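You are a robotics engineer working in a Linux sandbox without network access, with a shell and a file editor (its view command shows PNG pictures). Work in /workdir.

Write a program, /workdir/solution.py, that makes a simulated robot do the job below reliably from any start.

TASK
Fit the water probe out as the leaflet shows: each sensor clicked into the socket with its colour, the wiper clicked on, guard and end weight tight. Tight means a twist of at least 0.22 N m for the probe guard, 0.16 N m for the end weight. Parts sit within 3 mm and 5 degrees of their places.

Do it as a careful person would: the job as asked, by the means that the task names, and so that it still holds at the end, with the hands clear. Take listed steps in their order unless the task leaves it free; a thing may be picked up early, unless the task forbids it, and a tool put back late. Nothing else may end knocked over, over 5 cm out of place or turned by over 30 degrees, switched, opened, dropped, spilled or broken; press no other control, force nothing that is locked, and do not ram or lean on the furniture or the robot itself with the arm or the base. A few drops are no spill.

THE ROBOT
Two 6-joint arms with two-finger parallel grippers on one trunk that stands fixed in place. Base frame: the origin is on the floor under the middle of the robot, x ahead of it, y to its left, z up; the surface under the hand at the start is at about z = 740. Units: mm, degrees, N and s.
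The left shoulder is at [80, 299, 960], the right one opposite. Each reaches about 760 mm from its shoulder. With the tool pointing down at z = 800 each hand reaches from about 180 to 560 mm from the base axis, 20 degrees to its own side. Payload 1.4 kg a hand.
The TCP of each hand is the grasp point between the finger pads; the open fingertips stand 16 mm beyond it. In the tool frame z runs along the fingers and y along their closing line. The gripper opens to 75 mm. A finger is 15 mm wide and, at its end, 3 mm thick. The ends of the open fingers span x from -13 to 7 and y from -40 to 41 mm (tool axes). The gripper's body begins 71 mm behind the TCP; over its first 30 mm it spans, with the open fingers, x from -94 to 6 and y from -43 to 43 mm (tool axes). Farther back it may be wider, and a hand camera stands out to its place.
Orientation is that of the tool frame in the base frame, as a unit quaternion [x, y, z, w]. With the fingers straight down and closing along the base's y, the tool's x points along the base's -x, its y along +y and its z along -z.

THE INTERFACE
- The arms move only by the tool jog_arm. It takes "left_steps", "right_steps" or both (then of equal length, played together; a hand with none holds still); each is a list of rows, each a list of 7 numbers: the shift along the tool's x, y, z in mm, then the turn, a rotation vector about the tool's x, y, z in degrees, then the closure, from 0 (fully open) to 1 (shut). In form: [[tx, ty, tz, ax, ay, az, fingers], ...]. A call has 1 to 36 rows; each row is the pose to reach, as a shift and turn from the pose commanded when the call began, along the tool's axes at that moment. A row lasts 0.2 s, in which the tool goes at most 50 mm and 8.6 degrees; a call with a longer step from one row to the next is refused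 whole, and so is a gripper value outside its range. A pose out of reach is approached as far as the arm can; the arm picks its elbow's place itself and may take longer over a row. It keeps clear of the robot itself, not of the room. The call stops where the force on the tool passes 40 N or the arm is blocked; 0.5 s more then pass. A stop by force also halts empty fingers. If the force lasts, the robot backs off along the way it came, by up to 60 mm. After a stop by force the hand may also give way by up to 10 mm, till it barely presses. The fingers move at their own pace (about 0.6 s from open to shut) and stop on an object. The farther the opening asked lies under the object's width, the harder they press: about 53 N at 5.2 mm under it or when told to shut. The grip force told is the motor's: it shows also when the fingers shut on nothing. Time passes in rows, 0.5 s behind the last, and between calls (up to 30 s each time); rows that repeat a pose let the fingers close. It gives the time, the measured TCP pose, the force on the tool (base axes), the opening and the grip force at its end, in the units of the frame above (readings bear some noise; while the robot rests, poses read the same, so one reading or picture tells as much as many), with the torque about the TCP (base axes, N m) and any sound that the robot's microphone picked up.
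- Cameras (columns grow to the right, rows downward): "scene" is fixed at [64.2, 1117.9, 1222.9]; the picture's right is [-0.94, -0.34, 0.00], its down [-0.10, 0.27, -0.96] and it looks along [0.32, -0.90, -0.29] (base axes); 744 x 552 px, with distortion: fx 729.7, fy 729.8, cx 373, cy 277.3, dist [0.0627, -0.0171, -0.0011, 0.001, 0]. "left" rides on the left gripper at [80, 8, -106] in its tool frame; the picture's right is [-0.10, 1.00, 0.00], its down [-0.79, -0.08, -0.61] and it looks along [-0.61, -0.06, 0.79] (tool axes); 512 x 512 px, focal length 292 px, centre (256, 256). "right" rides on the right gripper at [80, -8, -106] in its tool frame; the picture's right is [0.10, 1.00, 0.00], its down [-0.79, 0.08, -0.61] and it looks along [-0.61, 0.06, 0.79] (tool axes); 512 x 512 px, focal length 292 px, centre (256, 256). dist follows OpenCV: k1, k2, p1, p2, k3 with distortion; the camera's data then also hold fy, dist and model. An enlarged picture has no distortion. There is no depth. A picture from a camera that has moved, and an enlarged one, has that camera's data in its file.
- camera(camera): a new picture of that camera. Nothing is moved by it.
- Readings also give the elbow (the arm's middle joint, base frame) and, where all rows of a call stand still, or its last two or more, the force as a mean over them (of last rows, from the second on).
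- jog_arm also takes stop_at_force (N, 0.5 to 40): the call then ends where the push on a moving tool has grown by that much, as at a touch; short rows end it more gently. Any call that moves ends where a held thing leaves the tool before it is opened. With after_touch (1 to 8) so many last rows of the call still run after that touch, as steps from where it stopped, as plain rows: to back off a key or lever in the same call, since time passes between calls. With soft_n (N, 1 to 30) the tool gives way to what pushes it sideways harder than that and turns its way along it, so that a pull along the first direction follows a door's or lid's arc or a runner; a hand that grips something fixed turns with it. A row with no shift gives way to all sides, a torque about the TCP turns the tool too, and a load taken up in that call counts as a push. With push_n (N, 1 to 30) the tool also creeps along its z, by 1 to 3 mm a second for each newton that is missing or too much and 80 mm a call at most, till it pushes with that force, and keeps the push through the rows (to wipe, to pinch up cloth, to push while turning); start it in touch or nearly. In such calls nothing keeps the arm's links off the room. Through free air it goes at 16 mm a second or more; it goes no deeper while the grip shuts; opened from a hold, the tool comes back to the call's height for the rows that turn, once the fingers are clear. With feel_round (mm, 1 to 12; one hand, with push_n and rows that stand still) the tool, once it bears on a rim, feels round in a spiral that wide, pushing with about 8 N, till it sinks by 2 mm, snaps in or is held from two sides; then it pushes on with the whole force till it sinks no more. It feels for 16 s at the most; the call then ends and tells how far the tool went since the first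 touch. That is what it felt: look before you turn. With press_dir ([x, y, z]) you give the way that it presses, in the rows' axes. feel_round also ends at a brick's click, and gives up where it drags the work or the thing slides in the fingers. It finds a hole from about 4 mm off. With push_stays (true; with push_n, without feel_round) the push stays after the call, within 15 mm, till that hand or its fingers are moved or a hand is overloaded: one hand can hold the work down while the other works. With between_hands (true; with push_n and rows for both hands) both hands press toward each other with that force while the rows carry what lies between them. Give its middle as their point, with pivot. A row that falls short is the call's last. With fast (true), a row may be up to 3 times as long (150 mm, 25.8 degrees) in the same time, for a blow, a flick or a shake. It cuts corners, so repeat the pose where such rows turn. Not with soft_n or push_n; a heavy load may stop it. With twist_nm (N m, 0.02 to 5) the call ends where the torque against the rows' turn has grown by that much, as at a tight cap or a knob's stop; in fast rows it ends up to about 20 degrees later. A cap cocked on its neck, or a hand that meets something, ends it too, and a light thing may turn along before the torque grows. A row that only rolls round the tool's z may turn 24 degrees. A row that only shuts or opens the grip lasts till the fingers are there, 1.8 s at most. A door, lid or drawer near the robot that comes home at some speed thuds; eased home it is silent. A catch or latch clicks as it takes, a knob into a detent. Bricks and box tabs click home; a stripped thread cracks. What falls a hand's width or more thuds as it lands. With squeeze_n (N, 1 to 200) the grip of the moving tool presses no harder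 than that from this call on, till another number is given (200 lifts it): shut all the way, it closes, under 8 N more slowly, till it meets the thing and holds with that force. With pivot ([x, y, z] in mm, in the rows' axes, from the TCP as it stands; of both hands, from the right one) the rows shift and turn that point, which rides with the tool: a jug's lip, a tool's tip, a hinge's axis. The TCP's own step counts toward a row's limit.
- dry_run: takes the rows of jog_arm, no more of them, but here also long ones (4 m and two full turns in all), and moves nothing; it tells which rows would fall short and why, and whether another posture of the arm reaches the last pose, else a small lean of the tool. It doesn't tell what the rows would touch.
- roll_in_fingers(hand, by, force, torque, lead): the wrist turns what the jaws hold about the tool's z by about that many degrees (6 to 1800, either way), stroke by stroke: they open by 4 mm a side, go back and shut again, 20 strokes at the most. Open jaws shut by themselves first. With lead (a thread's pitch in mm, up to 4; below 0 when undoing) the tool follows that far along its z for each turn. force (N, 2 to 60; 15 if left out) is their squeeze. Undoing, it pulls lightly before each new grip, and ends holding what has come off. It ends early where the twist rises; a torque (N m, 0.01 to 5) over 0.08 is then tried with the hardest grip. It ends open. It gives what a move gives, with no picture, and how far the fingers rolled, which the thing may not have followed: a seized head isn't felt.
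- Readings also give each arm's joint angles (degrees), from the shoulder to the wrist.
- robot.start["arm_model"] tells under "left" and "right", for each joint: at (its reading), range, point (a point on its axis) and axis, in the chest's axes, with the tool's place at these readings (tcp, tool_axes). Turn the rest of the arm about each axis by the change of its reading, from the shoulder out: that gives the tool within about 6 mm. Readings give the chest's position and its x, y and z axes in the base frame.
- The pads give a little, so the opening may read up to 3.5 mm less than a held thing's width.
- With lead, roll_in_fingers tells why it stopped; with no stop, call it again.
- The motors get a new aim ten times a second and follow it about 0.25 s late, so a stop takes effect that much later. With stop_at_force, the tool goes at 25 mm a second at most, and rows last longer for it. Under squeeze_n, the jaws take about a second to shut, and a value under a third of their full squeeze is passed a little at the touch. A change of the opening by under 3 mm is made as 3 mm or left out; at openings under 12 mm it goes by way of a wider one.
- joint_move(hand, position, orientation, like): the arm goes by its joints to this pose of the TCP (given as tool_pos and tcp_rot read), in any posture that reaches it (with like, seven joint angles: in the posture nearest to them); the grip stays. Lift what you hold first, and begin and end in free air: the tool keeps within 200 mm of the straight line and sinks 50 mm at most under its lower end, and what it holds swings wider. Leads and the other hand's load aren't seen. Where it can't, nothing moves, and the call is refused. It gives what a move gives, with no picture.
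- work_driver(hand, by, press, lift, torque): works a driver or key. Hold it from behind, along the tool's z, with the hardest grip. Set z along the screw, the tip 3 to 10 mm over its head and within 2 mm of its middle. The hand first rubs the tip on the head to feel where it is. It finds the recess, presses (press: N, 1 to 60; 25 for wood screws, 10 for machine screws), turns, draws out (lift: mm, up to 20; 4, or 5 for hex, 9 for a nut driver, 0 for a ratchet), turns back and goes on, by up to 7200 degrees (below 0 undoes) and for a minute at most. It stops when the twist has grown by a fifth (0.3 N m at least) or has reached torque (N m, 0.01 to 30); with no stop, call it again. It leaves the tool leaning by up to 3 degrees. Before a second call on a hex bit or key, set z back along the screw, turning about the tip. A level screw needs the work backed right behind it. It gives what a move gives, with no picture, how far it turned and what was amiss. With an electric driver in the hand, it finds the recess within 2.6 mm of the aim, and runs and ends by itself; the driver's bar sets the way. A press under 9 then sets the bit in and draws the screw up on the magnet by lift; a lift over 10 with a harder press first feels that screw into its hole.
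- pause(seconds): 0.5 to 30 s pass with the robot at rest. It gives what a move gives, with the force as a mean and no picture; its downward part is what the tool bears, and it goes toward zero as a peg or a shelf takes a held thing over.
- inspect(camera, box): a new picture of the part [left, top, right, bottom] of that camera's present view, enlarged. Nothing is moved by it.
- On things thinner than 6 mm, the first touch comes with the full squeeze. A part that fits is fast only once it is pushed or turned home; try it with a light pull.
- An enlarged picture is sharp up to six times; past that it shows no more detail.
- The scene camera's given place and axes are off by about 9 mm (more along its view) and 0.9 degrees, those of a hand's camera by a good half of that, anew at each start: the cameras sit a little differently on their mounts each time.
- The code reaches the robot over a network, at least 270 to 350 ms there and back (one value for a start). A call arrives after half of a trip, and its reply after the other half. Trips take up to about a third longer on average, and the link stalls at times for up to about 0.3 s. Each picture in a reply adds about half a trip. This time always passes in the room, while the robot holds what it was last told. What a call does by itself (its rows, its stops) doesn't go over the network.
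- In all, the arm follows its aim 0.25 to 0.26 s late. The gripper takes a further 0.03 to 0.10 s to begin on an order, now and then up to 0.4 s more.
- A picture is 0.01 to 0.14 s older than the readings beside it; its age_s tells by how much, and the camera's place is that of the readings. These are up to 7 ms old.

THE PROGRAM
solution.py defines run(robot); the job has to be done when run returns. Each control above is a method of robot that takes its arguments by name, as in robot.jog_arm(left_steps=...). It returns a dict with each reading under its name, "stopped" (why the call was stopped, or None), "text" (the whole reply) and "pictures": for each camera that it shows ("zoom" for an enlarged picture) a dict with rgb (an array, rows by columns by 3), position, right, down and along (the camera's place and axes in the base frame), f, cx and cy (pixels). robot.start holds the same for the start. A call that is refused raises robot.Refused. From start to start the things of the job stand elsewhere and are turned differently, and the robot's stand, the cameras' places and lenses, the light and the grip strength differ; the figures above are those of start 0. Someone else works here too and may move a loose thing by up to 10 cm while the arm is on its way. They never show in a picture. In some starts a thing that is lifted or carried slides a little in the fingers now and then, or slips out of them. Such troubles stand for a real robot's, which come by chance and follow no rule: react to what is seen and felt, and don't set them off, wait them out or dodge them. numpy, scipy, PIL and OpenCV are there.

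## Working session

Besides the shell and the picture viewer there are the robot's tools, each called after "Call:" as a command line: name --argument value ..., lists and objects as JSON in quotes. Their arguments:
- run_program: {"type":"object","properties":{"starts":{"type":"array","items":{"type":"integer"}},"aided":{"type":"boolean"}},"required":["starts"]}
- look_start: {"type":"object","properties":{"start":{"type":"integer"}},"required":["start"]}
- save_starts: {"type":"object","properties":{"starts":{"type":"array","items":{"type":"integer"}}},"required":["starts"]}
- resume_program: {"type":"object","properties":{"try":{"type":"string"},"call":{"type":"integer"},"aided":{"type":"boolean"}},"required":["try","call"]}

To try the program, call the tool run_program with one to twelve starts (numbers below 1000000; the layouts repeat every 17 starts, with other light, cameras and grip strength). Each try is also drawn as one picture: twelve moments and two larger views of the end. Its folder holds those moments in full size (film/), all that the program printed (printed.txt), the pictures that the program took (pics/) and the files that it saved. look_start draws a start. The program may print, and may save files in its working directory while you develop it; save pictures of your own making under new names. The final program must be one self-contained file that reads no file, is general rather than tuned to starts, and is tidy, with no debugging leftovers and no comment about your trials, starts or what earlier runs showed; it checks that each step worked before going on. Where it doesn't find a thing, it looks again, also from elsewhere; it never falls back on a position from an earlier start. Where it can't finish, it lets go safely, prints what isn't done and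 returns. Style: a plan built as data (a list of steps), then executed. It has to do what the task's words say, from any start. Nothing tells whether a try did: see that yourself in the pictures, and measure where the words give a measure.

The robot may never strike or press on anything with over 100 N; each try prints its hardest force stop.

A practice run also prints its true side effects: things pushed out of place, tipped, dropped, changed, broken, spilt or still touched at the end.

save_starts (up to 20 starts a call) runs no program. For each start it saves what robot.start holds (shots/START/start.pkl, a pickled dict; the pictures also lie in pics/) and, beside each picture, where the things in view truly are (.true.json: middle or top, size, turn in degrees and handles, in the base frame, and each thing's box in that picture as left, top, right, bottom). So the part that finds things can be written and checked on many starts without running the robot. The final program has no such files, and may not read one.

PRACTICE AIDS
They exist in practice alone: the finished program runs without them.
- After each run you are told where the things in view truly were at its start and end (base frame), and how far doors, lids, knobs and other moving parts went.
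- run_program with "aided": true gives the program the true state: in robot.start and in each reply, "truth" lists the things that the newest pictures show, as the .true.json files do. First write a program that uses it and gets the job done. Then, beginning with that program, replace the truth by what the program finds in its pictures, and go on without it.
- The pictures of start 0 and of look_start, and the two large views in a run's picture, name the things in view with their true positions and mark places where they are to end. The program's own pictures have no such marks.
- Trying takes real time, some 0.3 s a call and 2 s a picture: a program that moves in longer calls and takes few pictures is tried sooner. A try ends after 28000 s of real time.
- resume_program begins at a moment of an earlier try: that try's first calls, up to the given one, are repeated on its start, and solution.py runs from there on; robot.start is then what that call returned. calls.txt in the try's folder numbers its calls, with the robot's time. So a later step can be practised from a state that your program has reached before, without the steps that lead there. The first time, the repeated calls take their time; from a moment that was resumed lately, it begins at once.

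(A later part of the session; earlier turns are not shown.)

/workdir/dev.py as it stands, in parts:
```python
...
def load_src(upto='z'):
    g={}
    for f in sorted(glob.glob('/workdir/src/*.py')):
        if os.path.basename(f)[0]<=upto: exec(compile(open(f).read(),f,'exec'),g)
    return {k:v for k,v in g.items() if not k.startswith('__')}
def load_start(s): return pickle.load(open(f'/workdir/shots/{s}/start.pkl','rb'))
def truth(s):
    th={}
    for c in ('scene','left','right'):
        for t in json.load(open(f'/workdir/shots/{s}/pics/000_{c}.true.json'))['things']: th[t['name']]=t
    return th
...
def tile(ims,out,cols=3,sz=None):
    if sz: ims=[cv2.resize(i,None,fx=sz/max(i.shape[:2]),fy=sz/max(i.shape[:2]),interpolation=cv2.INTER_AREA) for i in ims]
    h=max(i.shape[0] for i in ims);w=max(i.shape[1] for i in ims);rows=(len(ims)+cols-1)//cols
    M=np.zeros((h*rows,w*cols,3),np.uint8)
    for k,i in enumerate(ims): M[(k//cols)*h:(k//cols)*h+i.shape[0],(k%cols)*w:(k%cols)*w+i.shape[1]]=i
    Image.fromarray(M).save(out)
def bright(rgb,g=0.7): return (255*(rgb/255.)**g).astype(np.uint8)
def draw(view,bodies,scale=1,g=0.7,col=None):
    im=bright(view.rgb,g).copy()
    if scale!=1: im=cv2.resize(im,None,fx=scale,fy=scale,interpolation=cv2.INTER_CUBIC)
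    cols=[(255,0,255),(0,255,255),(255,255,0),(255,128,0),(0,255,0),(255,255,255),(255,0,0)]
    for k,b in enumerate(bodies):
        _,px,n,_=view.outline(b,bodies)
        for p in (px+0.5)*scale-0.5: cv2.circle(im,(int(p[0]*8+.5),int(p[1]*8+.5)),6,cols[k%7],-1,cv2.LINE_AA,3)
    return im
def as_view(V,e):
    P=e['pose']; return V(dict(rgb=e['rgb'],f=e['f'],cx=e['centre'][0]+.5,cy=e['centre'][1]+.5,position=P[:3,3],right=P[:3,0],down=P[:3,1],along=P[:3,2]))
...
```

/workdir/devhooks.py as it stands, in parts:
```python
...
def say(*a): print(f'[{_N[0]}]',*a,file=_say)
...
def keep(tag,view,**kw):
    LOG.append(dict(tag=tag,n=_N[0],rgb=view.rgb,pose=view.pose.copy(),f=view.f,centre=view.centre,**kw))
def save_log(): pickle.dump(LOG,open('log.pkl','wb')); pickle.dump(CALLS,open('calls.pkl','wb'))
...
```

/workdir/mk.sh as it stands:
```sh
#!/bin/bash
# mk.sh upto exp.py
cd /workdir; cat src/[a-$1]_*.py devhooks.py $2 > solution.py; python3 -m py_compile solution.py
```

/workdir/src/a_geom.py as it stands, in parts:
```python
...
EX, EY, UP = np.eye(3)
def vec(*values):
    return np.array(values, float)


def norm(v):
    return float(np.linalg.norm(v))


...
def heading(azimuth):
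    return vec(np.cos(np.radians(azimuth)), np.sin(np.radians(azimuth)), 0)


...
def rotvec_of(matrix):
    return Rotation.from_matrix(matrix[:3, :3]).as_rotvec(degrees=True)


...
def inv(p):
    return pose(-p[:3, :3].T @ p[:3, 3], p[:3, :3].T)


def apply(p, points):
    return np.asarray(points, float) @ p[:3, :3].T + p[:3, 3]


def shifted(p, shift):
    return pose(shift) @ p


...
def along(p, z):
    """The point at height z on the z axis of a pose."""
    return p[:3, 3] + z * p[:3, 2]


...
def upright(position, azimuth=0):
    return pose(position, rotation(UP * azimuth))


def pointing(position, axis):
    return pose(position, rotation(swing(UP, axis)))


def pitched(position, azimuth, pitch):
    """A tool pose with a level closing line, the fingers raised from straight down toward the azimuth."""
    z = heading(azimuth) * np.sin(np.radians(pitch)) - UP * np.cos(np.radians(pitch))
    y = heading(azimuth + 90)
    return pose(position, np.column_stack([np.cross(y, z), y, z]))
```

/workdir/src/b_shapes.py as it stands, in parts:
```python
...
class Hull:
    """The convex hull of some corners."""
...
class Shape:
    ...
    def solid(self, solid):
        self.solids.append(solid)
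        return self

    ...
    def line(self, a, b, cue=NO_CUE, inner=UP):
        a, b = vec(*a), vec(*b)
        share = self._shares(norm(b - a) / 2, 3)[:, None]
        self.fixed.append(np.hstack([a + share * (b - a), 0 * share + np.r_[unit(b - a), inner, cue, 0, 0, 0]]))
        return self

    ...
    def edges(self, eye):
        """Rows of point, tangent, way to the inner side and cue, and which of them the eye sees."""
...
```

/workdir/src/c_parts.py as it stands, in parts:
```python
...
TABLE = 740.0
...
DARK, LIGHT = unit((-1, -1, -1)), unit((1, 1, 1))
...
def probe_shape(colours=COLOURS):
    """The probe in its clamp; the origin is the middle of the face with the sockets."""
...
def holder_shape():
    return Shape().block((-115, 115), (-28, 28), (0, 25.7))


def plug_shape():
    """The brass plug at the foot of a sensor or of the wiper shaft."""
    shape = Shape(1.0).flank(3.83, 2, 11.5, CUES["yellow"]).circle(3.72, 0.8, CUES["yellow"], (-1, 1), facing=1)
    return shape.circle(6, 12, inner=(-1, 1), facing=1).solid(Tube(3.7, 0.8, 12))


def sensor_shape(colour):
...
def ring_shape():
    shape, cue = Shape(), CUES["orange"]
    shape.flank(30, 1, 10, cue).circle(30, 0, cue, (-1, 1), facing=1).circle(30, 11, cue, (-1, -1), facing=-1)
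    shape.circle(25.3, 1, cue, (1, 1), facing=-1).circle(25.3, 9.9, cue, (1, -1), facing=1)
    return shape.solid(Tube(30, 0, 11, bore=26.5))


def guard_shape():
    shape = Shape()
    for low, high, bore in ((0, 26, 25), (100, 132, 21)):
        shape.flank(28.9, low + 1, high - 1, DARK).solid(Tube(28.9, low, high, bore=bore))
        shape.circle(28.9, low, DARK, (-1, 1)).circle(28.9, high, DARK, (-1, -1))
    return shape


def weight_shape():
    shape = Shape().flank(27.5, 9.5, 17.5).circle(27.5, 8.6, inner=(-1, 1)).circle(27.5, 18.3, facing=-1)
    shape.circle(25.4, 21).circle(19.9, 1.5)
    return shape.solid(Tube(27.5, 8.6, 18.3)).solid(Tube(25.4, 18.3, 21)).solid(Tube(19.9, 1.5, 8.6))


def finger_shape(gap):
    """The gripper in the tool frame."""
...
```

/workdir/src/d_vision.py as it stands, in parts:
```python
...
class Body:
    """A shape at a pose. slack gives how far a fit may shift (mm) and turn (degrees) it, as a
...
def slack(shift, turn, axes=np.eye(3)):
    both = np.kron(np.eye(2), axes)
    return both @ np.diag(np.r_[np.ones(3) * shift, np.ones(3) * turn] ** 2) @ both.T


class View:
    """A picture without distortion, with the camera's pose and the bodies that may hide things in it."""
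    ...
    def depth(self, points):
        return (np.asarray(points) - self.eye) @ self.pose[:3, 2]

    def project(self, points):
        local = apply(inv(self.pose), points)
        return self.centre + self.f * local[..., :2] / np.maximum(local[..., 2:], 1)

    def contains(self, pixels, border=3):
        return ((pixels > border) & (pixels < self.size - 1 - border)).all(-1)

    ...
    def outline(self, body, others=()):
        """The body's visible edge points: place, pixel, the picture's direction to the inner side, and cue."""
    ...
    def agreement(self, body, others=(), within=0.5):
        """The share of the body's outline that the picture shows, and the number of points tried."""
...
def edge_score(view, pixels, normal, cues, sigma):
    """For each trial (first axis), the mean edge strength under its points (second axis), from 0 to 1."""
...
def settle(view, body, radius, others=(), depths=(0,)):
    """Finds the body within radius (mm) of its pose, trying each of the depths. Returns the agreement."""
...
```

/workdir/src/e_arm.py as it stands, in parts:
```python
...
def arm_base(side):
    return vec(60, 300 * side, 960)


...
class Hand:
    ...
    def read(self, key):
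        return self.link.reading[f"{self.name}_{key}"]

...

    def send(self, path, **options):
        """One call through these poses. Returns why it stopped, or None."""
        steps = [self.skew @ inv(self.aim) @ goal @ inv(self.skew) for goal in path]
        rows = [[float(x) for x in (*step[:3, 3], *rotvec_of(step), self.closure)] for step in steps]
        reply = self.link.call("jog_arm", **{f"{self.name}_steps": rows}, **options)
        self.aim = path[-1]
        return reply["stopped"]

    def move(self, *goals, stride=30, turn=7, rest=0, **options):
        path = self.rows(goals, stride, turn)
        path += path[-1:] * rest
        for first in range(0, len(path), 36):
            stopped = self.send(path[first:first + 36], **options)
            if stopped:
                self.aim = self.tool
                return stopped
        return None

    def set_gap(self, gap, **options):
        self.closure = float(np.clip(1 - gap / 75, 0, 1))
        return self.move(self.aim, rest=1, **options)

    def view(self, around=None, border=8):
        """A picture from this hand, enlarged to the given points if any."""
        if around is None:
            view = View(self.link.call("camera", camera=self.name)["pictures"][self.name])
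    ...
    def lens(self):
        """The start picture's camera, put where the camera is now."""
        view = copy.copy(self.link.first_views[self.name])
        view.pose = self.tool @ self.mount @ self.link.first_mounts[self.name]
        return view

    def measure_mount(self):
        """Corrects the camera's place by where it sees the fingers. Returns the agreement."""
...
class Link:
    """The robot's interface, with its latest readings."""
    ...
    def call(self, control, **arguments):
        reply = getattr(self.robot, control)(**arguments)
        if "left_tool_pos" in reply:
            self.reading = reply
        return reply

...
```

```bash
cd /workdir && python3 - <<'E'
from dev import *
ims=[]
for s in (1,2,3,5,6,9,10,11,13,14,15,16):
    st=load_start(s)
    ims+= [bright(st['pictures'][c]['rgb'][::-1,::-1]) for c in('left','right')]
tile(ims,'tmp/a.png',6,300)
for s in range(17):
    st=load_start(s);T=truth(s)
    task=[t for n,t in T.items() if n in('bumper ring','probe guard','end weight','green oxygen sensor','wiper brush')]
    o={n:t for n,t in T.items() if not any(w in n for w in('sensor','wiper','probe','bumper','weight'))}
    print(s,st['left_tool_pos'],st['right_tool_pos'],{n[:9]:(int(min(np.hypot(*(np.array(t['centre'])-k['centre'])[:2]) for k in task)),int(t['size'][2])) for n,t in o.items()})
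E
```

```text
0 [327.7, 284.2, 1010.2] [268.9, -48.1, 1010.5] {'funnel li': (216, 26), 'silicone ': (251, 27)}
1 [266.3, 457.0, 1010.0] [296.2, -154.2, 1010.4] {'silicone ': (234, 27), 'filter fu': (270, 78), 'funnel li': (154, 26), 'suction f': (396, 110)}
2 [251.7, 475.3, 1009.9] [258.9, -88.6, 1010.1] {'silicone ': (268, 27), 'funnel li': (198, 26), 'filter fu': (318, 78)}
3 [250.4, 474.6, 1010.4] [304.4, -141.1, 1010.2] {'silicone ': (271, 27), 'filter fu': (325, 78), 'funnel li': (205, 26), 'suction f': (447, 110)}
4 [246.7, 473.6, 1031.9] [258.8, -88.1, 1010.1] {'funnel li': (305, 26)}
5 [238.8, 486.7, 1008.9] [261.0, -83.6, 1010.1] {'silicone ': (370, 27), 'funnel li': (322, 26), 'filter fu': (440, 78)}
6 [309.7, 126.1, 1010.2] [257.7, -93.0, 1010.0] {}
7 [253.0, 466.4, 1009.0] [303.2, -140.3, 1010.3] {'silicone ': (274, 27), 'funnel li': (212, 26), 'filter fu': (332, 78), 'suction f': (453, 110)}
8 [299.4, 148.0, 1008.6] [261.8, -76.9, 1010.5] {}
9 [314.6, 239.6, 1010.2] [265.7, -62.1, 1010.5] {}
10 [269.1, 418.1, 1010.0] [399.7, -300.6, 884.2] {'funnel li': (219, 26), 'silicone ': (303, 27)}
11 [247.1, 477.3, 1010.0] [264.9, -67.5, 1009.9] {'silicone ': (217, 27), 'filter fu': (277, 78), 'funnel li': (158, 26), 'suction f': (397, 110)}
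12 [278.3, 436.9, 1008.2] [326.4, -221.8, 1010.6] {'silicone ': (256, 27), 'funnel li': (227, 26), 'filter fu': (335, 78), 'suction f': (441, 110)}
13 [209.0, 512.0, 1010.4] [269.7, -42.2, 1010.5] {'silicone ': (270, 27), 'funnel li': (214, 26), 'filter fu': (333, 78)}
14 [157.9, 545.7, 1009.6] [399.4, -299.5, 884.5] {'funnel li': (280, 26), 'silicone ': (356, 27), 'filter fu': (398, 78)}
15 [238.1, 492.9, 1010.4] [265.3, -67.1, 1010.1] {'silicone ': (257, 27), 'funnel li': (235, 26)}
16 [271.4, 451.1, 1009.5] [288.4, -168.0, 1010.2] {'silicone ': (242, 27), 'funnel li': (223, 26), 'filter fu': (326, 78), 'suction f': (426, 110)}
```

View /workdir/tmp/a.png

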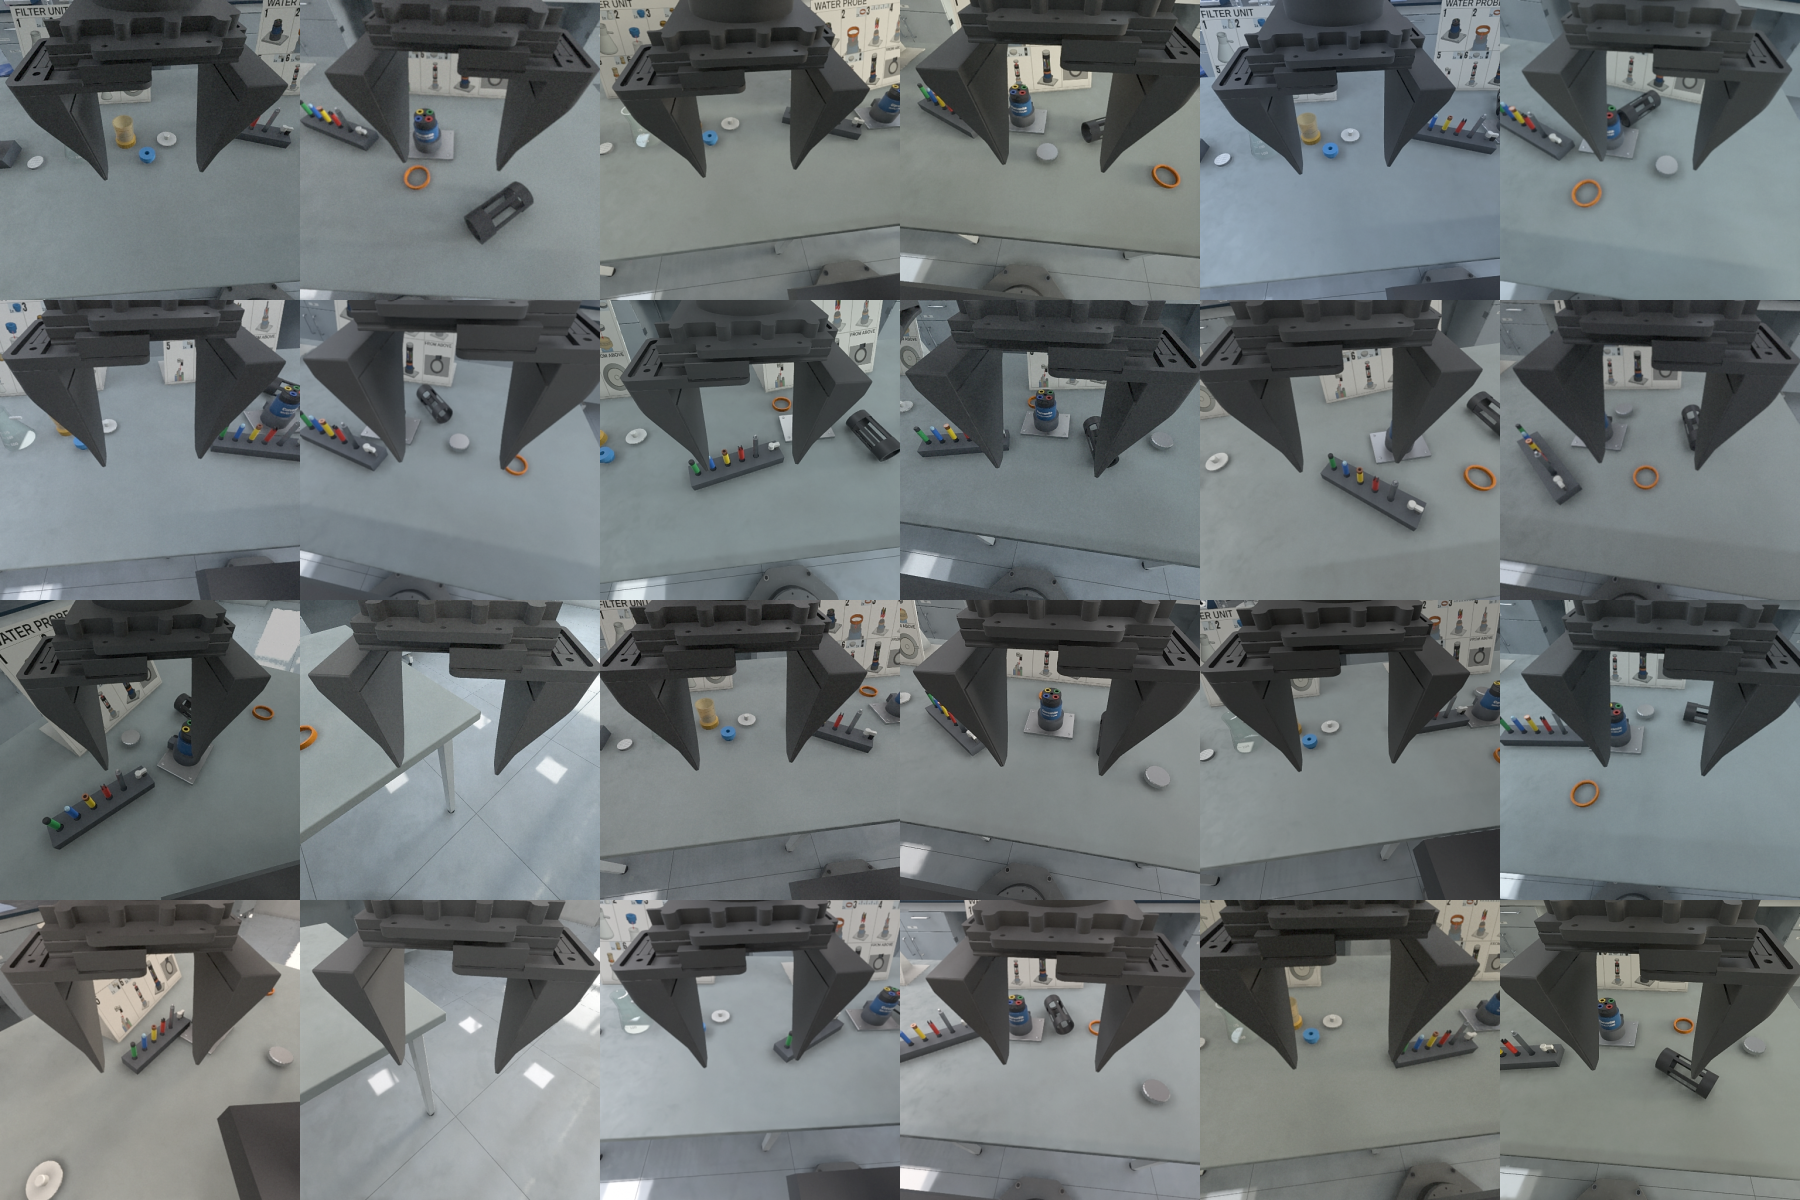

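```bash
cd /workdir && python3 - <<'E'
s=open('src/e_arm.py').read()
a=s.index('    def send(self'); b=s.index('    def set_gap')
s=s[:a]+'''    def send(self, path, **options):
        """One call through these commanded poses. Returns why it ended short, or None."""
        steps = [self.skew @ inv(self.aim) @ goal @ inv(self.skew) for goal in path]
        rows = [[float(x) for x in (*step[:3, 3], *rotvec_of(step), self.closure)] for step in steps]
        reply = self.link.call("jog_arm", **{f"{self.name}_steps": rows}, **options)
        stopped = reply["stopped"] or ("out of reach" if "out of reach" in reply["text"] else None)
        self.aim = self.tool if stopped else path[-1]
        return stopped

    def move(self, *goals, stride=30, turn=7, rest=0, **options):
        """Takes the command through these poses."""
        path = self.rows(goals, stride, turn)
        path += path[-1:] * rest
        for first in range(0, len(path), 36):
            stopped = self.send(path[first:first + 36], **options)
            if stopped:
                return stopped
        return None

    def go(self, *goals, **options):
        """Takes the unloaded tool through these poses, making up for how it trails the command."""
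        self.aim = self.tool
        return self.move(*goals, **options)

'''+s[b:]
open('src/e_arm.py','w').write(s)
E
cat > exp7.py <<'E'

def run(robot):
    L=Link(robot)
    def lookout(h,az): return pitched(arm_base(h.side)+210*heading(az)+UP*115,az,25)
    for h in L.hands:
        h.go(lookout(h,0)); say('mount',h.measure_mount(),h.mount[:3,3])
    for h in L.hands:
        for az in (-35,0,35):
            h.go(lookout(h,az*h.side))
            for box in ([0,0,272,272],[240,0,512,272]):
                v=View(L.call('inspect',camera=h.name,box=box)['pictures']['zoom']); v.pose=h.lens().pose
                keep('survey',v,tool=h.tool,hand=h.name,az=az)
    v=View(L.call('camera',camera='scene')['pictures']['scene']); keep('scene',v)
    save_log()
E
./mk.sh e exp7.py
```

```text
(no output)
```

Call:
run_program --starts '[0,1,2,3,10,14]'

```text
start 0: the program ran to its end; ended at 24 s after 23 calls; force stops 0; side effects: none; picture: runs/009_start0/film.png
truly, at the start (base frame, mm): bumper ring middle [564.0, 150.0, 745.0], turned 98.0 degrees; green oxygen sensor middle [425.0, 318.0, 783.0], turned -117.0 degrees; blue acidity sensor middle [409.0, 286.0, 783.0], turned -117.0 degrees; yellow turbidity sensor middle [392.0, 254.0, 783.0], turned -117.0 degrees; red conductivity sensor middle [376.0, 222.0, 783.0], turned -117.0 degrees; wiper shaft middle [360.0, 190.0, 795.0], turned -117.0 degrees; wiper brush middle [338.0, 148.0, 780.0], turned -117.0 degrees; probe guard middle [497.0, -343.0, 769.0], turned -101.0 degrees; end weight middle [432.0, -19.0, 750.0], turned 49.0 degrees; sensor holder middle [382.0, 234.0, 765.0], turned -117.0 degrees; funnel lid middle [535.0, 505.0, 753.0], turned -90.0 degrees; silicone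 bung middle [470.0, 565.0, 753.0], turned -90.0 degrees
truly, at the end (base frame, mm): bumper ring middle [564.0, 150.0, 745.0], turned 98.0 degrees; green oxygen sensor middle [425.0, 318.0, 783.0], turned -117.0 degrees; blue acidity sensor middle [409.0, 286.0, 783.0], turned -117.0 degrees; yellow turbidity sensor middle [392.0, 254.0, 783.0], turned -117.0 degrees; red conductivity sensor middle [376.0, 222.0, 783.0], turned -117.0 degrees; wiper shaft middle [360.0, 190.0, 795.0], turned -117.0 degrees; wiper brush middle [338.0, 148.0, 780.0], turned -117.0 degrees; probe guard middle [497.0, -343.0, 769.0], turned -101.0 degrees; end weight middle [432.0, -19.0, 750.0], turned 49.0 degrees; sensor holder middle [382.0, 234.0, 765.0], turned -117.0 degrees; silicone bung middle [470.0, 565.0, 753.0], turned -90.0 degrees

start 1: the program ran to its end; ended at 23 s after 23 calls; force stops 0; side effects: none; picture: runs/009_start1/film.png
truly, at the start (base frame, mm): bumper ring middle [406.0, -75.0, 745.0], turned -94.0 degrees; green oxygen sensor middle [581.0, 258.0, 783.0], turned -111.0 degrees; blue acidity sensor middle [568.0, 225.0, 783.0], turned -111.0 degrees; yellow turbidity sensor middle [555.0, 191.0, 783.0], turned -111.0 degrees; red conductivity sensor middle [542.0, 158.0, 783.0], turned -111.0 degrees; wiper shaft middle [529.0, 124.0, 795.0], turned -111.0 degrees; wiper brush middle [512.0, 81.0, 780.0], turned -111.0 degrees; probe guard middle [328.0, -255.0, 769.0], turned 126.0 degrees; end weight middle [666.0, -392.0, 750.0], turned -179.0 degrees; silicone bung middle [470.0, 465.0, 753.0], turned -90.0 degrees; filter funnel middle [540.0, 525.0, 779.0], turned -90.0 degrees; funnel lid middle [535.0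, 405.0, 753.0], turned -90.0 degrees; suction flask middle [505.0, 647.0, 795.0], turned -90.0 degrees
truly, at the end (base frame, mm): bumper ring middle [406.0, -75.0, 745.0], turned -94.0 degrees; green oxygen sensor middle [581.0, 258.0, 783.0], turned -111.0 degrees; blue acidity sensor middle [568.0, 225.0, 783.0], turned -111.0 degrees; yellow turbidity sensor middle [555.0, 191.0, 783.0], turned -111.0 degrees; red conductivity sensor middle [542.0, 158.0, 783.0], turned -111.0 degrees; wiper shaft middle [529.0, 124.0, 795.0], turned -111.0 degrees; wiper brush middle [512.0, 81.0, 780.0], turned -111.0 degrees; probe guard middle [328.0, -255.0, 769.0], turned 126.0 degrees; end weight middle [666.0, -392.0, 750.0], turned -179.0 degrees; silicone bung middle [470.0, 465.0, 753.0], turned -90.0 degrees; filter funnel middle [540.0, 525.0, 779.0], turned -90.0 degrees

start 2: the program ran to its end; ended at 25 s after 23 calls; force stops 0; side effects: none; picture: runs/009_start2/film.png
truly, at the start (base frame, mm): bumper ring middle [405.0, -366.0, 745.0], turned 98.0 degrees; green oxygen sensor middle [593.0, 307.0, 783.0], turned -117.0 degrees; blue acidity sensor middle [577.0, 275.0, 783.0], turned -117.0 degrees; yellow turbidity sensor middle [561.0, 242.0, 783.0], turned -117.0 degrees; red conductivity sensor middle [545.0, 210.0, 783.0], turned -117.0 degrees; wiper shaft middle [528.0, 178.0, 795.0], turned -117.0 degrees; wiper brush middle [508.0, 136.0, 780.0], turned -117.0 degrees; probe guard middle [535.0, -234.0, 769.0], turned -64.0 degrees; end weight middle [439.0, -75.0, 750.0], turned -114.0 degrees; silicone bung middle [520.0, 565.0, 753.0], turned -90.0 degrees; funnel lid middle [585.0, 505.0, 753.0], turned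 -90.0 degrees; filter funnel middle [590.0, 625.0, 779.0], turned -90.0 degrees
truly, at the end (base frame, mm): bumper ring middle [405.0, -366.0, 745.0], turned 98.0 degrees; green oxygen sensor middle [593.0, 307.0, 783.0], turned -117.0 degrees; blue acidity sensor middle [577.0, 275.0, 783.0], turned -117.0 degrees; yellow turbidity sensor middle [561.0, 242.0, 783.0], turned -117.0 degrees; red conductivity sensor middle [545.0, 210.0, 783.0], turned -117.0 degrees; wiper shaft middle [528.0, 178.0, 795.0], turned -117.0 degrees; wiper brush middle [508.0, 136.0, 780.0], turned -117.0 degrees; probe guard middle [535.0, -234.0, 769.0], turned -64.0 degrees; end weight middle [439.0, -75.0, 750.0], turned -114.0 degrees

start 3: the program ran to its end; ended at 25 s after 23 calls; force stops 0; side effects: none; picture: runs/009_start3/film.png
truly, at the start (base frame, mm): bumper ring middle [357.0, -27.0, 745.0], turned -64.0 degrees; green oxygen sensor middle [531.0, 250.0, 783.0], turned -112.0 degrees; blue acidity sensor middle [517.0, 217.0, 783.0], turned -112.0 degrees; yellow turbidity sensor middle [504.0, 184.0, 783.0], turned -112.0 degrees; red conductivity sensor middle [490.0, 150.0, 783.0], turned -112.0 degrees; wiper shaft middle [477.0, 117.0, 795.0], turned -112.0 degrees; wiper brush middle [460.0, 74.0, 780.0], turned -112.0 degrees; probe guard middle [627.0, -101.0, 769.0], turned 145.0 degrees; end weight middle [450.0, -197.0, 750.0], turned -59.0 degrees; silicone bung middle [470.0, 515.0, 753.0], turned -90.0 degrees; filter funnel middle [540.0, 575.0, 779.0], turned -90.0 degrees; funnel lid middle [535.0, 455.0, 753.0], turned -90.0 degrees; suction flask middle [505.0, 697.0, 795.0], turned -90.0 degrees; sensor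 holder middle [496.0, 163.0, 765.0], turned -112.0 degrees
truly, at the end (base frame, mm): bumper ring middle [357.0, -27.0, 745.0], turned -64.0 degrees; green oxygen sensor middle [531.0, 250.0, 783.0], turned -112.0 degrees; blue acidity sensor middle [517.0, 217.0, 783.0], turned -112.0 degrees; yellow turbidity sensor middle [504.0, 184.0, 783.0], turned -112.0 degrees; red conductivity sensor middle [490.0, 150.0, 783.0], turned -112.0 degrees; wiper shaft middle [477.0, 117.0, 795.0], turned -112.0 degrees; wiper brush middle [460.0, 74.0, 780.0], turned -112.0 degrees; probe guard middle [627.0, -101.0, 769.0], turned 145.0 degrees; end weight middle [450.0, -197.0, 750.0], turned -59.0 degrees; silicone bung middle [470.0, 515.0, 753.0], turned -90.0 degrees

start 10: the program ran to its end; ended at 24 s after 23 calls; force stops 0; side effects: none; picture: runs/009_start10/film.png
truly, at the start (base frame, mm): bumper ring middle [528.0, 7.0, 745.0], turned 142.0 degrees; green oxygen sensor middle [302.0, 602.0, 783.0], turned -67.0 degrees; blue acidity sensor middle [316.0, 569.0, 783.0], turned -67.0 degrees; yellow turbidity sensor middle [330.0, 536.0, 783.0], turned -67.0 degrees; red conductivity sensor middle [344.0, 502.0, 783.0], turned -67.0 degrees; wiper shaft middle [357.0, 469.0, 795.0], turned -67.0 degrees; wiper brush middle [376.0, 426.0, 780.0], turned -67.0 degrees; probe guard middle [556.0, 227.0, 769.0], turned -156.0 degrees; end weight middle [512.0, 433.0, 750.0], turned -138.0 degrees; sensor holder middle [338.0, 515.0, 765.0], turned -67.0 degrees; funnel lid middle [92.0, 665.0, 753.0], turned -45.0 degrees; silicone bung middle [4.0, 661.0, 753.0], turned -45.0 degrees
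truly, at the end (base frame, mm): bumper ring middle [528.0, 7.0, 745.0], turned 142.0 degrees; green oxygen sensor middle [302.0, 602.0, 783.0], turned -67.0 degrees; blue acidity sensor middle [316.0, 569.0, 783.0], turned -67.0 degrees; yellow turbidity sensor middle [330.0, 536.0, 783.0], turned -67.0 degrees; red conductivity sensor middle [344.0, 502.0, 783.0], turned -67.0 degrees; wiper shaft middle [357.0, 469.0, 795.0], turned -67.0 degrees; wiper brush middle [376.0, 426.0, 780.0], turned -67.0 degrees; probe guard middle [556.0, 227.0, 769.0], turned -156.0 degrees; end weight middle [512.0, 433.0, 750.0], turned -138.0 degrees; sensor holder middle [338.0, 515.0, 765.0], turned -67.0 degrees; funnel lid middle [92.0, 665.0, 753.0], turned -45.0 degrees

start 14: the program ran to its end; ended at 25 s after 23 calls; force stops 0; side effects: none; picture: runs/009_start14/film.png
truly, at the start (base frame, mm): bumper ring middle [624.0, 99.0, 745.0], turned -109.0 degrees; green oxygen sensor middle [327.0, 582.0, 783.0], turned -45.0 degrees; blue acidity sensor middle [353.0, 556.0, 783.0], turned -45.0 degrees; yellow turbidity sensor middle [378.0, 531.0, 783.0], turned -45.0 degrees; red conductivity sensor middle [404.0, 505.0, 783.0], turned -45.0 degrees; wiper shaft middle [429.0, 480.0, 795.0], turned -45.0 degrees; wiper brush middle [462.0, 447.0, 780.0], turned -45.0 degrees; probe guard middle [568.0, 272.0, 769.0], turned 107.0 degrees; end weight middle [318.0, 211.0, 750.0], turned 52.0 degrees; funnel lid middle [92.0, 735.0, 753.0], turned -45.0 degrees; silicone bung middle [4.0, 732.0, 753.0], turned -45.0 degrees; sensor holder middle [394.0, 515.0, 765.0], turned -45.0 degrees; filter funnel middle [11.0, 824.0, 779.0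], turned -45.0 degrees
truly, at the end (base frame, mm): bumper ring middle [624.0, 99.0, 745.0], turned -109.0 degrees; green oxygen sensor middle [327.0, 582.0, 783.0], turned -45.0 degrees; blue acidity sensor middle [353.0, 556.0, 783.0], turned -45.0 degrees; yellow turbidity sensor middle [378.0, 531.0, 783.0], turned -45.0 degrees; red conductivity sensor middle [404.0, 505.0, 783.0], turned -45.0 degrees; wiper shaft middle [429.0, 480.0, 795.0], turned -45.0 degrees; wiper brush middle [462.0, 447.0, 780.0], turned -45.0 degrees; probe guard middle [568.0, 272.0, 769.0], turned 107.0 degrees; end weight middle [318.0, 211.0, 750.0], turned 52.0 degrees; sensor holder middle [394.0, 515.0, 765.0], turned -45.0 degrees
```

```bash
cd /workdir && grep -h 'reach\|mount' runs/009_*/say.txt | cut -c1-250; python3 - <<'E'
from dev import *
ims=[]
for s in (1,14,3):
    L=pickle.load(open(f'runs/009_start{s}/log.pkl','rb'))
    ims+=[bright(e['rgb'][::-1,::-1]) for e in L[:12]]
tile(ims,'tmp/a.png',6,270)
E
```

```text
[2] mount 0.8387096774193549 [ 6.05  0.12 -5.45]
[4] mount 0.9152542372881356 [-1.8  -2.83 -1.38]
[2] mount 1.0 [-5.9  1.9 -2.4]
[4] mount 1.0 [ 1.92  0.74 -0.55]
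[2] mount 0.9838709677419355 [ 4.89  1.37 -4.22]
[4] mount 0.9482758620689655 [-4.23 -1.72  2.4 ]
[2] mount 1.0 [-0.93 -0.23  0.86]
[4] mount 0.9655172413793104 [-2.58 -1.52  2.21]
[2] mount 0.9827586206896551 [ 0.09 -0.29 -7.34]
[4] mount 0.9824561403508771 [-2.51  3.21  5.02]
[2] mount 0.8709677419354839 [ 4.2  -4.19 -9.14]
[4] mount 1.0 [ 1.91 -2.06 -0.59]
```

View /workdir/tmp/a.png

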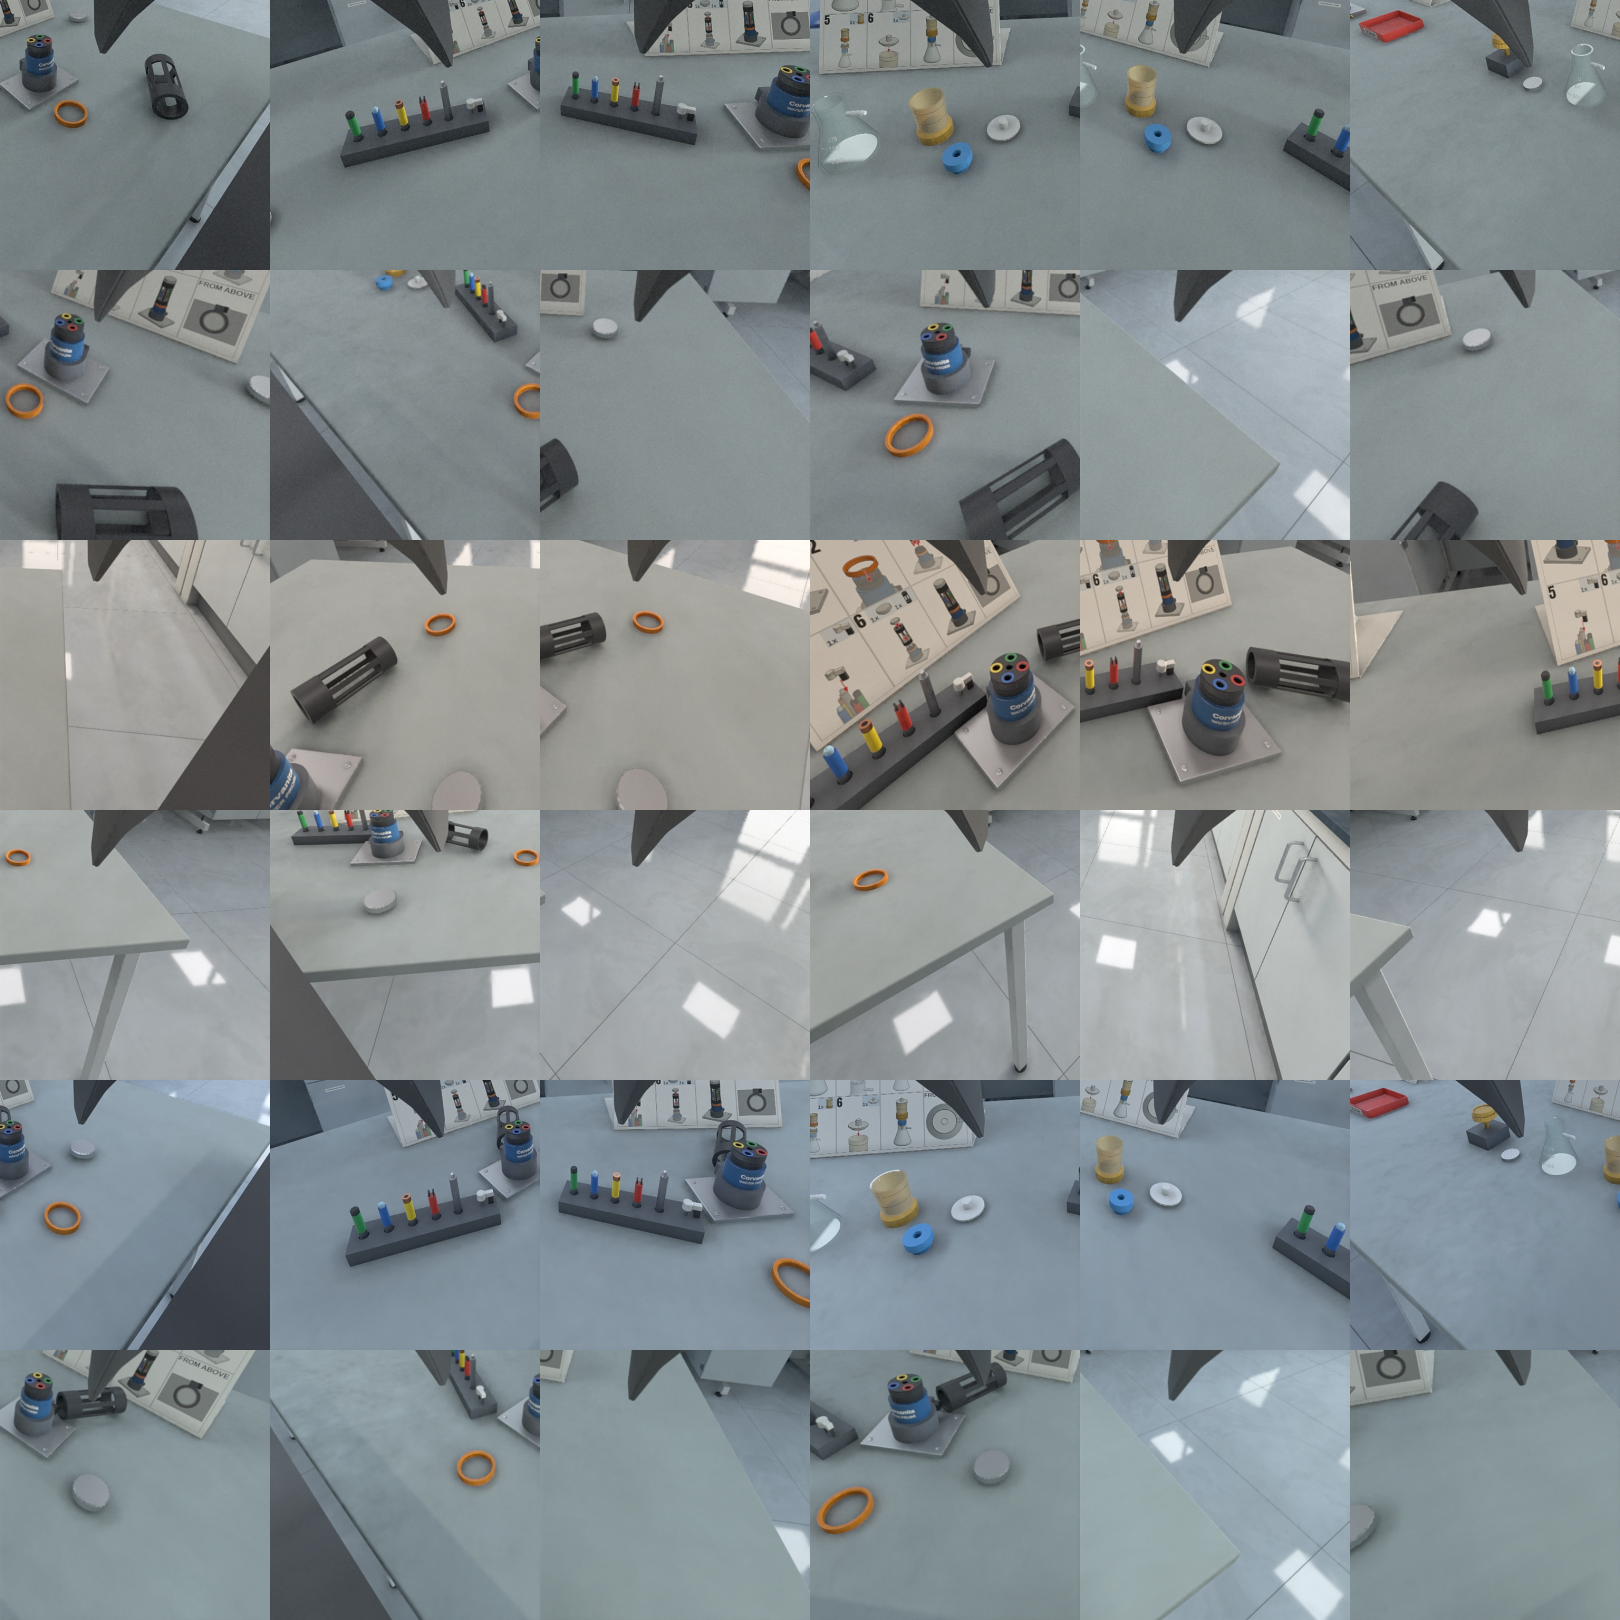

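```bash
cd /workdir && python3 - <<'E'
from dev import *
globals().update(load_src('d'))
ims=[]
for s in range(17):
    T=truth(s)
    if 'probe leaflet' not in T: continue
    t=T['probe leaflet']; print(s,t['centre'],t['size'],t['yaw'],t['foot_top_z'])
    v=View(load_start(s)['pictures']['scene'])
    sh=Shape(4)
    c=[(-210,-95,2),(210,-95,2),(210,45,265),(-210,45,265)]
    for a,b in zip(c,c[1:]+c[:1]): sh.line(a,b)
    sh.line((-210,96.5,0),(210,96.5,0))
    b=Body(sh,upright([*t['centre'][:2],740],t['yaw']))
    if len(ims)<4: ims.append(draw(v,[b]))
tile(ims,'tmp/a.png',2)
E
```

```text
8 [704.0, 75.0, 873.0] [420.0, 193.0, 265.0] -84.0 [740.0, 1005.0]
```

View /workdir/tmp/a.png

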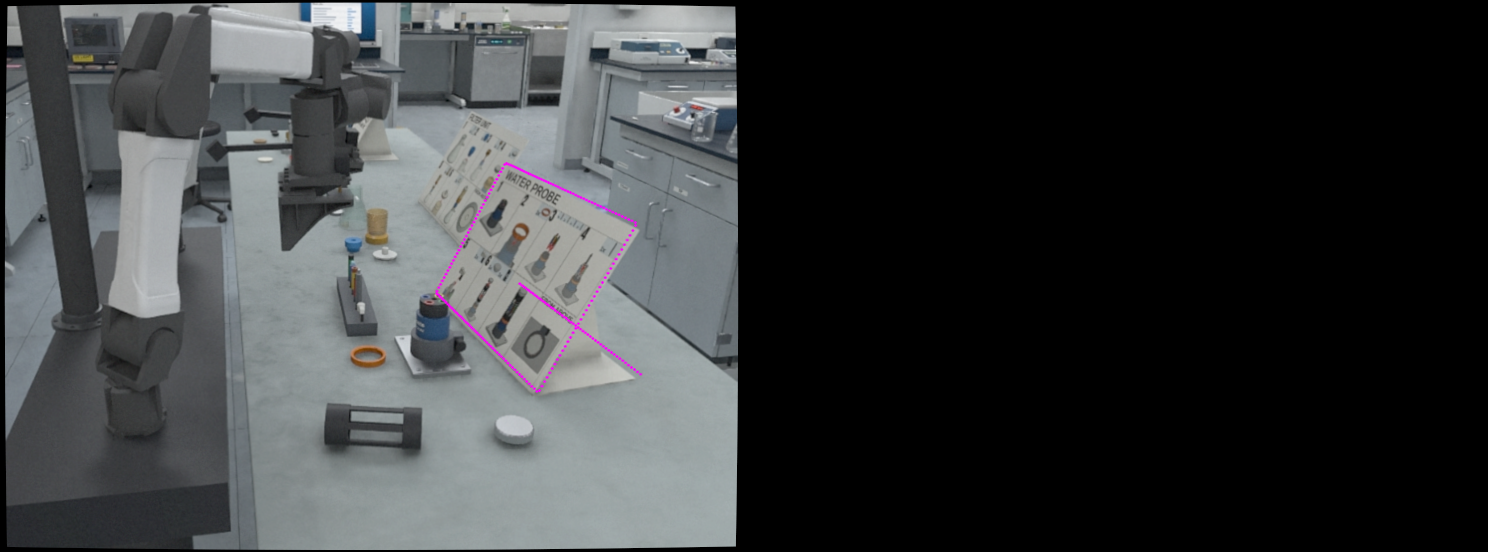

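```bash
cd /workdir && python3 - <<'E'
s=open('src/c_parts.py').read()
s=s.replace('''def plug_shape():''','''def leaflet_shape():
    """A card that leans back along its y."""
    shape = Shape(4).line((-210, -95, 3), (210, -95, 3), LIGHT).line((-210, 45, 265), (210, 45, 265))
    for x in (-210, 210):
        shape.line((x, -95, 3), (x, 45, 265))
    return shape.solid(Hull([(x, y, z) for x in (-209, 209) for y, z in ((-94, 0), (96, 0), (46, 264))]))


def plug_shape():''')
open('src/c_parts.py','w').write(s)
s=open('src/d_vision.py').read()
s+='''

def scan(view, shape, rests, middle, radius, grain, count=3):
    """The likeliest poses of a shape that lies within radius (mm) of middle, in one of the rest poses."""
    cell = 12 * grain
    steps = np.arange(-np.ceil(radius / cell - 0.5), np.ceil(radius / cell - 0.5) + 1) * cell
    shifts = np.array([(x, y, 0) for x in range(-6, 6) for y in range(-6, 6)]) * grain
    found = []
    for spot in (vec(middle[0] + x, middle[1] + y, 0) for x in steps for y in steps
                 if np.hypot(x, y) < radius + cell / 2):
        centre = spot + UP * TABLE
        if view.depth(centre) < 60 or not view.contains(view.project(centre), -cell * view.f / view.depth(centre)):
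            continue
        for rest in rests:
            at = shifted(rest, spot)
            points, _, normal, cues = view.outline(Body(shape, at))
            whole = shape.edges(apply(inv(at), view.eye))[1].sum()
            if len(points) < 0.25 * whole:
                continue
            some = slice(None, None, 1 + len(points) // 56)
            scores = edge_score(view, view.project(points[some] + shifts[:, None]), normal[None, some], cues[some],
                                0.5 * grain * view.f / view.depth(centre))
            found.append((scores.max() * (len(points) / whole) ** 0.3, shifted(at, shifts[scores.argmax()])))
    best = []
    for _, at in sorted(found, key=lambda trial: -trial[0]):
        if len(best) < count and all(norm(at[:3, 3] - other[:3, 3]) > 3 * grain for other in best):
            best.append(at)
    return best
'''
open('src/d_vision.py','w').write(s)
E
cat > t_det.py <<'E'
from dev import *
import time
globals().update(load_src('e'))
def views(run):
    L=pickle.load(open(f'runs/{run}/log.pkl','rb')); out=[]
    for a,b in zip(L[0:12:2],L[1:12:2]):
        sh=int(round(a['centre'][0]-b['centre'][0])); e=dict(a); e['rgb']=np.hstack([a['rgb'][:,:sh],b['rgb']])
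        v=as_view(View,e); v.blockers=[Body(finger_shape(75),a['tool'])]; v.tool=a['tool']; v.hand=a['hand']; out.append(v)
    return out
def lying(r,l,yaws): return [pointing(UP*(TABLE+r)-l/2*heading(a),heading(a)) for a in yaws]
K={'probe':(probe_shape(),[upright(UP*850,a) for a in range(0,180,45)],8),
   'bumper ring':(ring_shape(),[upright(UP*740)],5),'end weight':(weight_shape(),[upright(UP*740)],4),
   'probe guard':(guard_shape(),lying(29,132,range(0,180,15)),9),
   'green oxygen sensor':(sensor_shape('green'),[upright(UP*744)],4),'blue acidity sensor':(sensor_shape('blue'),[upright(UP*744)],4),
   'sensor holder':(holder_shape(),[upright(UP*740,a) for a in range(0,180,8)],9),
   'leaflet':(leaflet_shape(),[upright(UP*740,a) for a in range(-135,-20,6)],14)}
if __name__=='__main__':
  for s in map(int,sys.argv[2:]):
    V=views(f'009_start{s}'); T=truth(s)
    for name in sys.argv[1].split(','):
        name=[k for k in K if name in k][0]
        shape,rests,grain=K[name]; t0=time.time(); res=[]
        for i,v in enumerate(V):
            for at in scan(v,shape,rests,vec(500,100),650,grain):
                b=Body(shape,at,slack((10,10,6),(1.5,1.5,8))); sc=settle(v,b,2*grain); n=v.agreement(b)[1]
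                c=along(b.pose,66 if 'guard' in name else 0)
                res.append((round(sc,2),i,n,c.round().astype(int).tolist()))
        print(s,name,T[name]['centre'] if name in T else '',round(time.time()-t0,1),sorted(res)[::-1][:6])
E
python3 t_det.py probe,ring,weight,guard,green,blue,holder,leaf 0 3 | cut -c1-300
```

```text
0 probe  9.0 [(0.82, 3, 672, [504, 15, 841]), (0.8, 4, 665, [506, 21, 849]), (0.79, 1, 670, [524, 21, 840]), (0.74, 0, 675, [521, 25, 843]), (0.53, 1, 194, [976, 412, 857]), (0.44, 0, 200, [526, -333, 851])]
0 bumper ring [564.0, 150.0, 745.0] 2.9 [(1.0, 1, 238, [573, 164, 727]), (1.0, 0, 238, [571, 169, 730]), (0.98, 4, 183, [561, 170, 737]), (0.96, 3, 214, [556, 160, 728]), (0.4, 2, 215, [605, 689, 737]), (0.33, 0, 218, [612, -30, 743])]
0 end weight [432.0, -19.0, 750.0] 4.2 [(0.88, 4, 205, [423, -9, 744]), (0.8, 3, 209, [420, -16, 737]), (0.78, 0, 203, [535, 176, 754]), (0.77, 2, 211, [504, 622, 749]), (0.77, 1, 203, [539, 176, 750]), (0.69, 0, 220, [595, -19, 745])]
0 probe guard [497.0, -343.0, 769.0] 12.0 [(0.64, 5, 213, [522, -226, 768]), (0.57, 1, 244, [768, 17, 773]), (0.54, 5, 418, [502, -330, 767]), (0.51, 4, 411, [495, -332, 761]), (0.51, 0, 393, [801, 1, 753]), (0.45, 0, 434, [547, 6, 769])]
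0 green oxygen sensor [425.0, 318.0, 783.0] 3.9 [(0.71, 4, 38, [793, -4, 745]), (0.69, 0, 193, [421, 333, 738]), (0.6, 1, 193, [421, 329, 739]), (0.5, 3, 117, [1095, -117, 744]), (0.47, 2, 194, [427, 325, 742]), (0.41, 3, 110, [800, 176, 747])]
0 blue acidity sensor [409.0, 286.0, 783.0] 3.7 [(0.71, 4, 38, [793, -4, 745]), (0.66, 1, 173, [406, 296, 739]), (0.66, 0, 176, [406, 300, 747]), (0.65, 2, 175, [413, 292, 741]), (0.52, 3, 81, [910, 97, 745]), (0.49, 3, 117, [1095, -117, 744])]
0 sensor holder [382.0, 234.0, 765.0] 15.6 [(0.93, 1, 280, [382, 243, 735]), (0.91, 2, 147, [386, 240, 732]), (0.83, 2, 174, [1059, 145, 741]), (0.79, 2, 141, [1104, 137, 741]), (0.66, 5, 242, [521, -284, 744]), (0.65, 3, 135, [814, 55, 726])]
0 leaflet  6.6 [(1.0, 0, 82, [810, 17, 736]), (0.82, 1, 79, [806, 12, 736]), (0.81, 3, 86, [777, -8, 740]), (0.59, 0, 99, [288, -294, 741]), (0.59, 0, 94, [291, -361, 740]), (0.54, 4, 81, [806, 3, 738])]
3 probe  8.4 [(0.83, 1, 670, [504, -39, 829]), (0.77, 0, 672, [511, -32, 833]), (0.61, 3, 674, [524, -2, 873]), (0.45, 0, 199, [755, -264, 851]), (0.4, 4, 142, [915, -70, 852]), (0.39, 4, 209, [932, -226, 860])]
3 bumper ring [357.0, -27.0, 745.0] 2.8 [(1.0, 3, 242, [366, 18, 761]), (1.0, 0, 241, [356, -16, 723]), (0.98, 1, 144, [344, -21, 727]), (0.65, 4, 241, [390, -3, 756]), (0.39, 2, 224, [584, 601, 742]), (0.36, 3, 210, [662, 86, 741])]
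3 end weight [450.0, -197.0, 750.0] 4.1 [(0.85, 1, 126, [334, -2, 742]), (0.84, 0, 213, [337, 7, 749]), (0.83, 3, 209, [371, 25, 736]), (0.76, 4, 204, [394, 3, 731]), (0.76, 2, 203, [500, 556, 742]), (0.67, 0, 219, [570, -76, 746])]
3 probe guard [627.0, -101.0, 769.0] 12.6 [(0.47, 5, 276, [1000, -246, 774]), (0.46, 3, 199, [955, -25, 771]), (0.46, 2, 147, [802, 544, 760]), (0.43, 1, 434, [515, -46, 772]), (0.42, 5, 317, [993, -205, 776]), (0.41, 5, 196, [988, -123, 768])]
3 green oxygen sensor [531.0, 250.0, 783.0] 4.3 [(0.71, 1, 196, [513, 256, 738]), (0.67, 2, 195, [509, 248, 734]), (0.67, 0, 198, [528, 263, 738]), (0.52, 0, 54, [940, -72, 744]), (0.48, 0, 126, [815, -157, 744]), (0.44, 2, 77, [518, 195, 747])]
3 blue acidity sensor [517.0, 217.0, 783.0] 4.0 [(0.7, 1, 177, [505, 223, 741]), (0.69, 2, 177, [497, 215, 734]), (0.66, 0, 178, [520, 229, 741]), (0.6, 3, 126, [594, 351, 747]), (0.52, 0, 54, [940, -72, 744]), (0.44, 2, 77, [518, 195, 747])]
3 sensor holder [496.0, 163.0, 765.0] 17.4 [(0.83, 0, 195, [836, -196, 741]), (0.74, 1, 240, [821, -206, 741]), (0.67, 2, 24, [880, 552, 743]), (0.66, 3, 243, [965, -58, 740]), (0.62, 5, 188, [1000, -131, 731]), (0.62, 1, 66, [839, 64, 733])]
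3 leaflet  7.1 [(0.85, 3, 72, [905, -85, 731]), (0.63, 3, 52, [835, -331, 738]), (0.53, 2, 72, [788, 682, 738]), (0.52, 1, 48, [911, -143, 745]), (0.51, 4, 51, [931, -257, 735]), (0.49, 3, 73, [688, 217, 732])]
```

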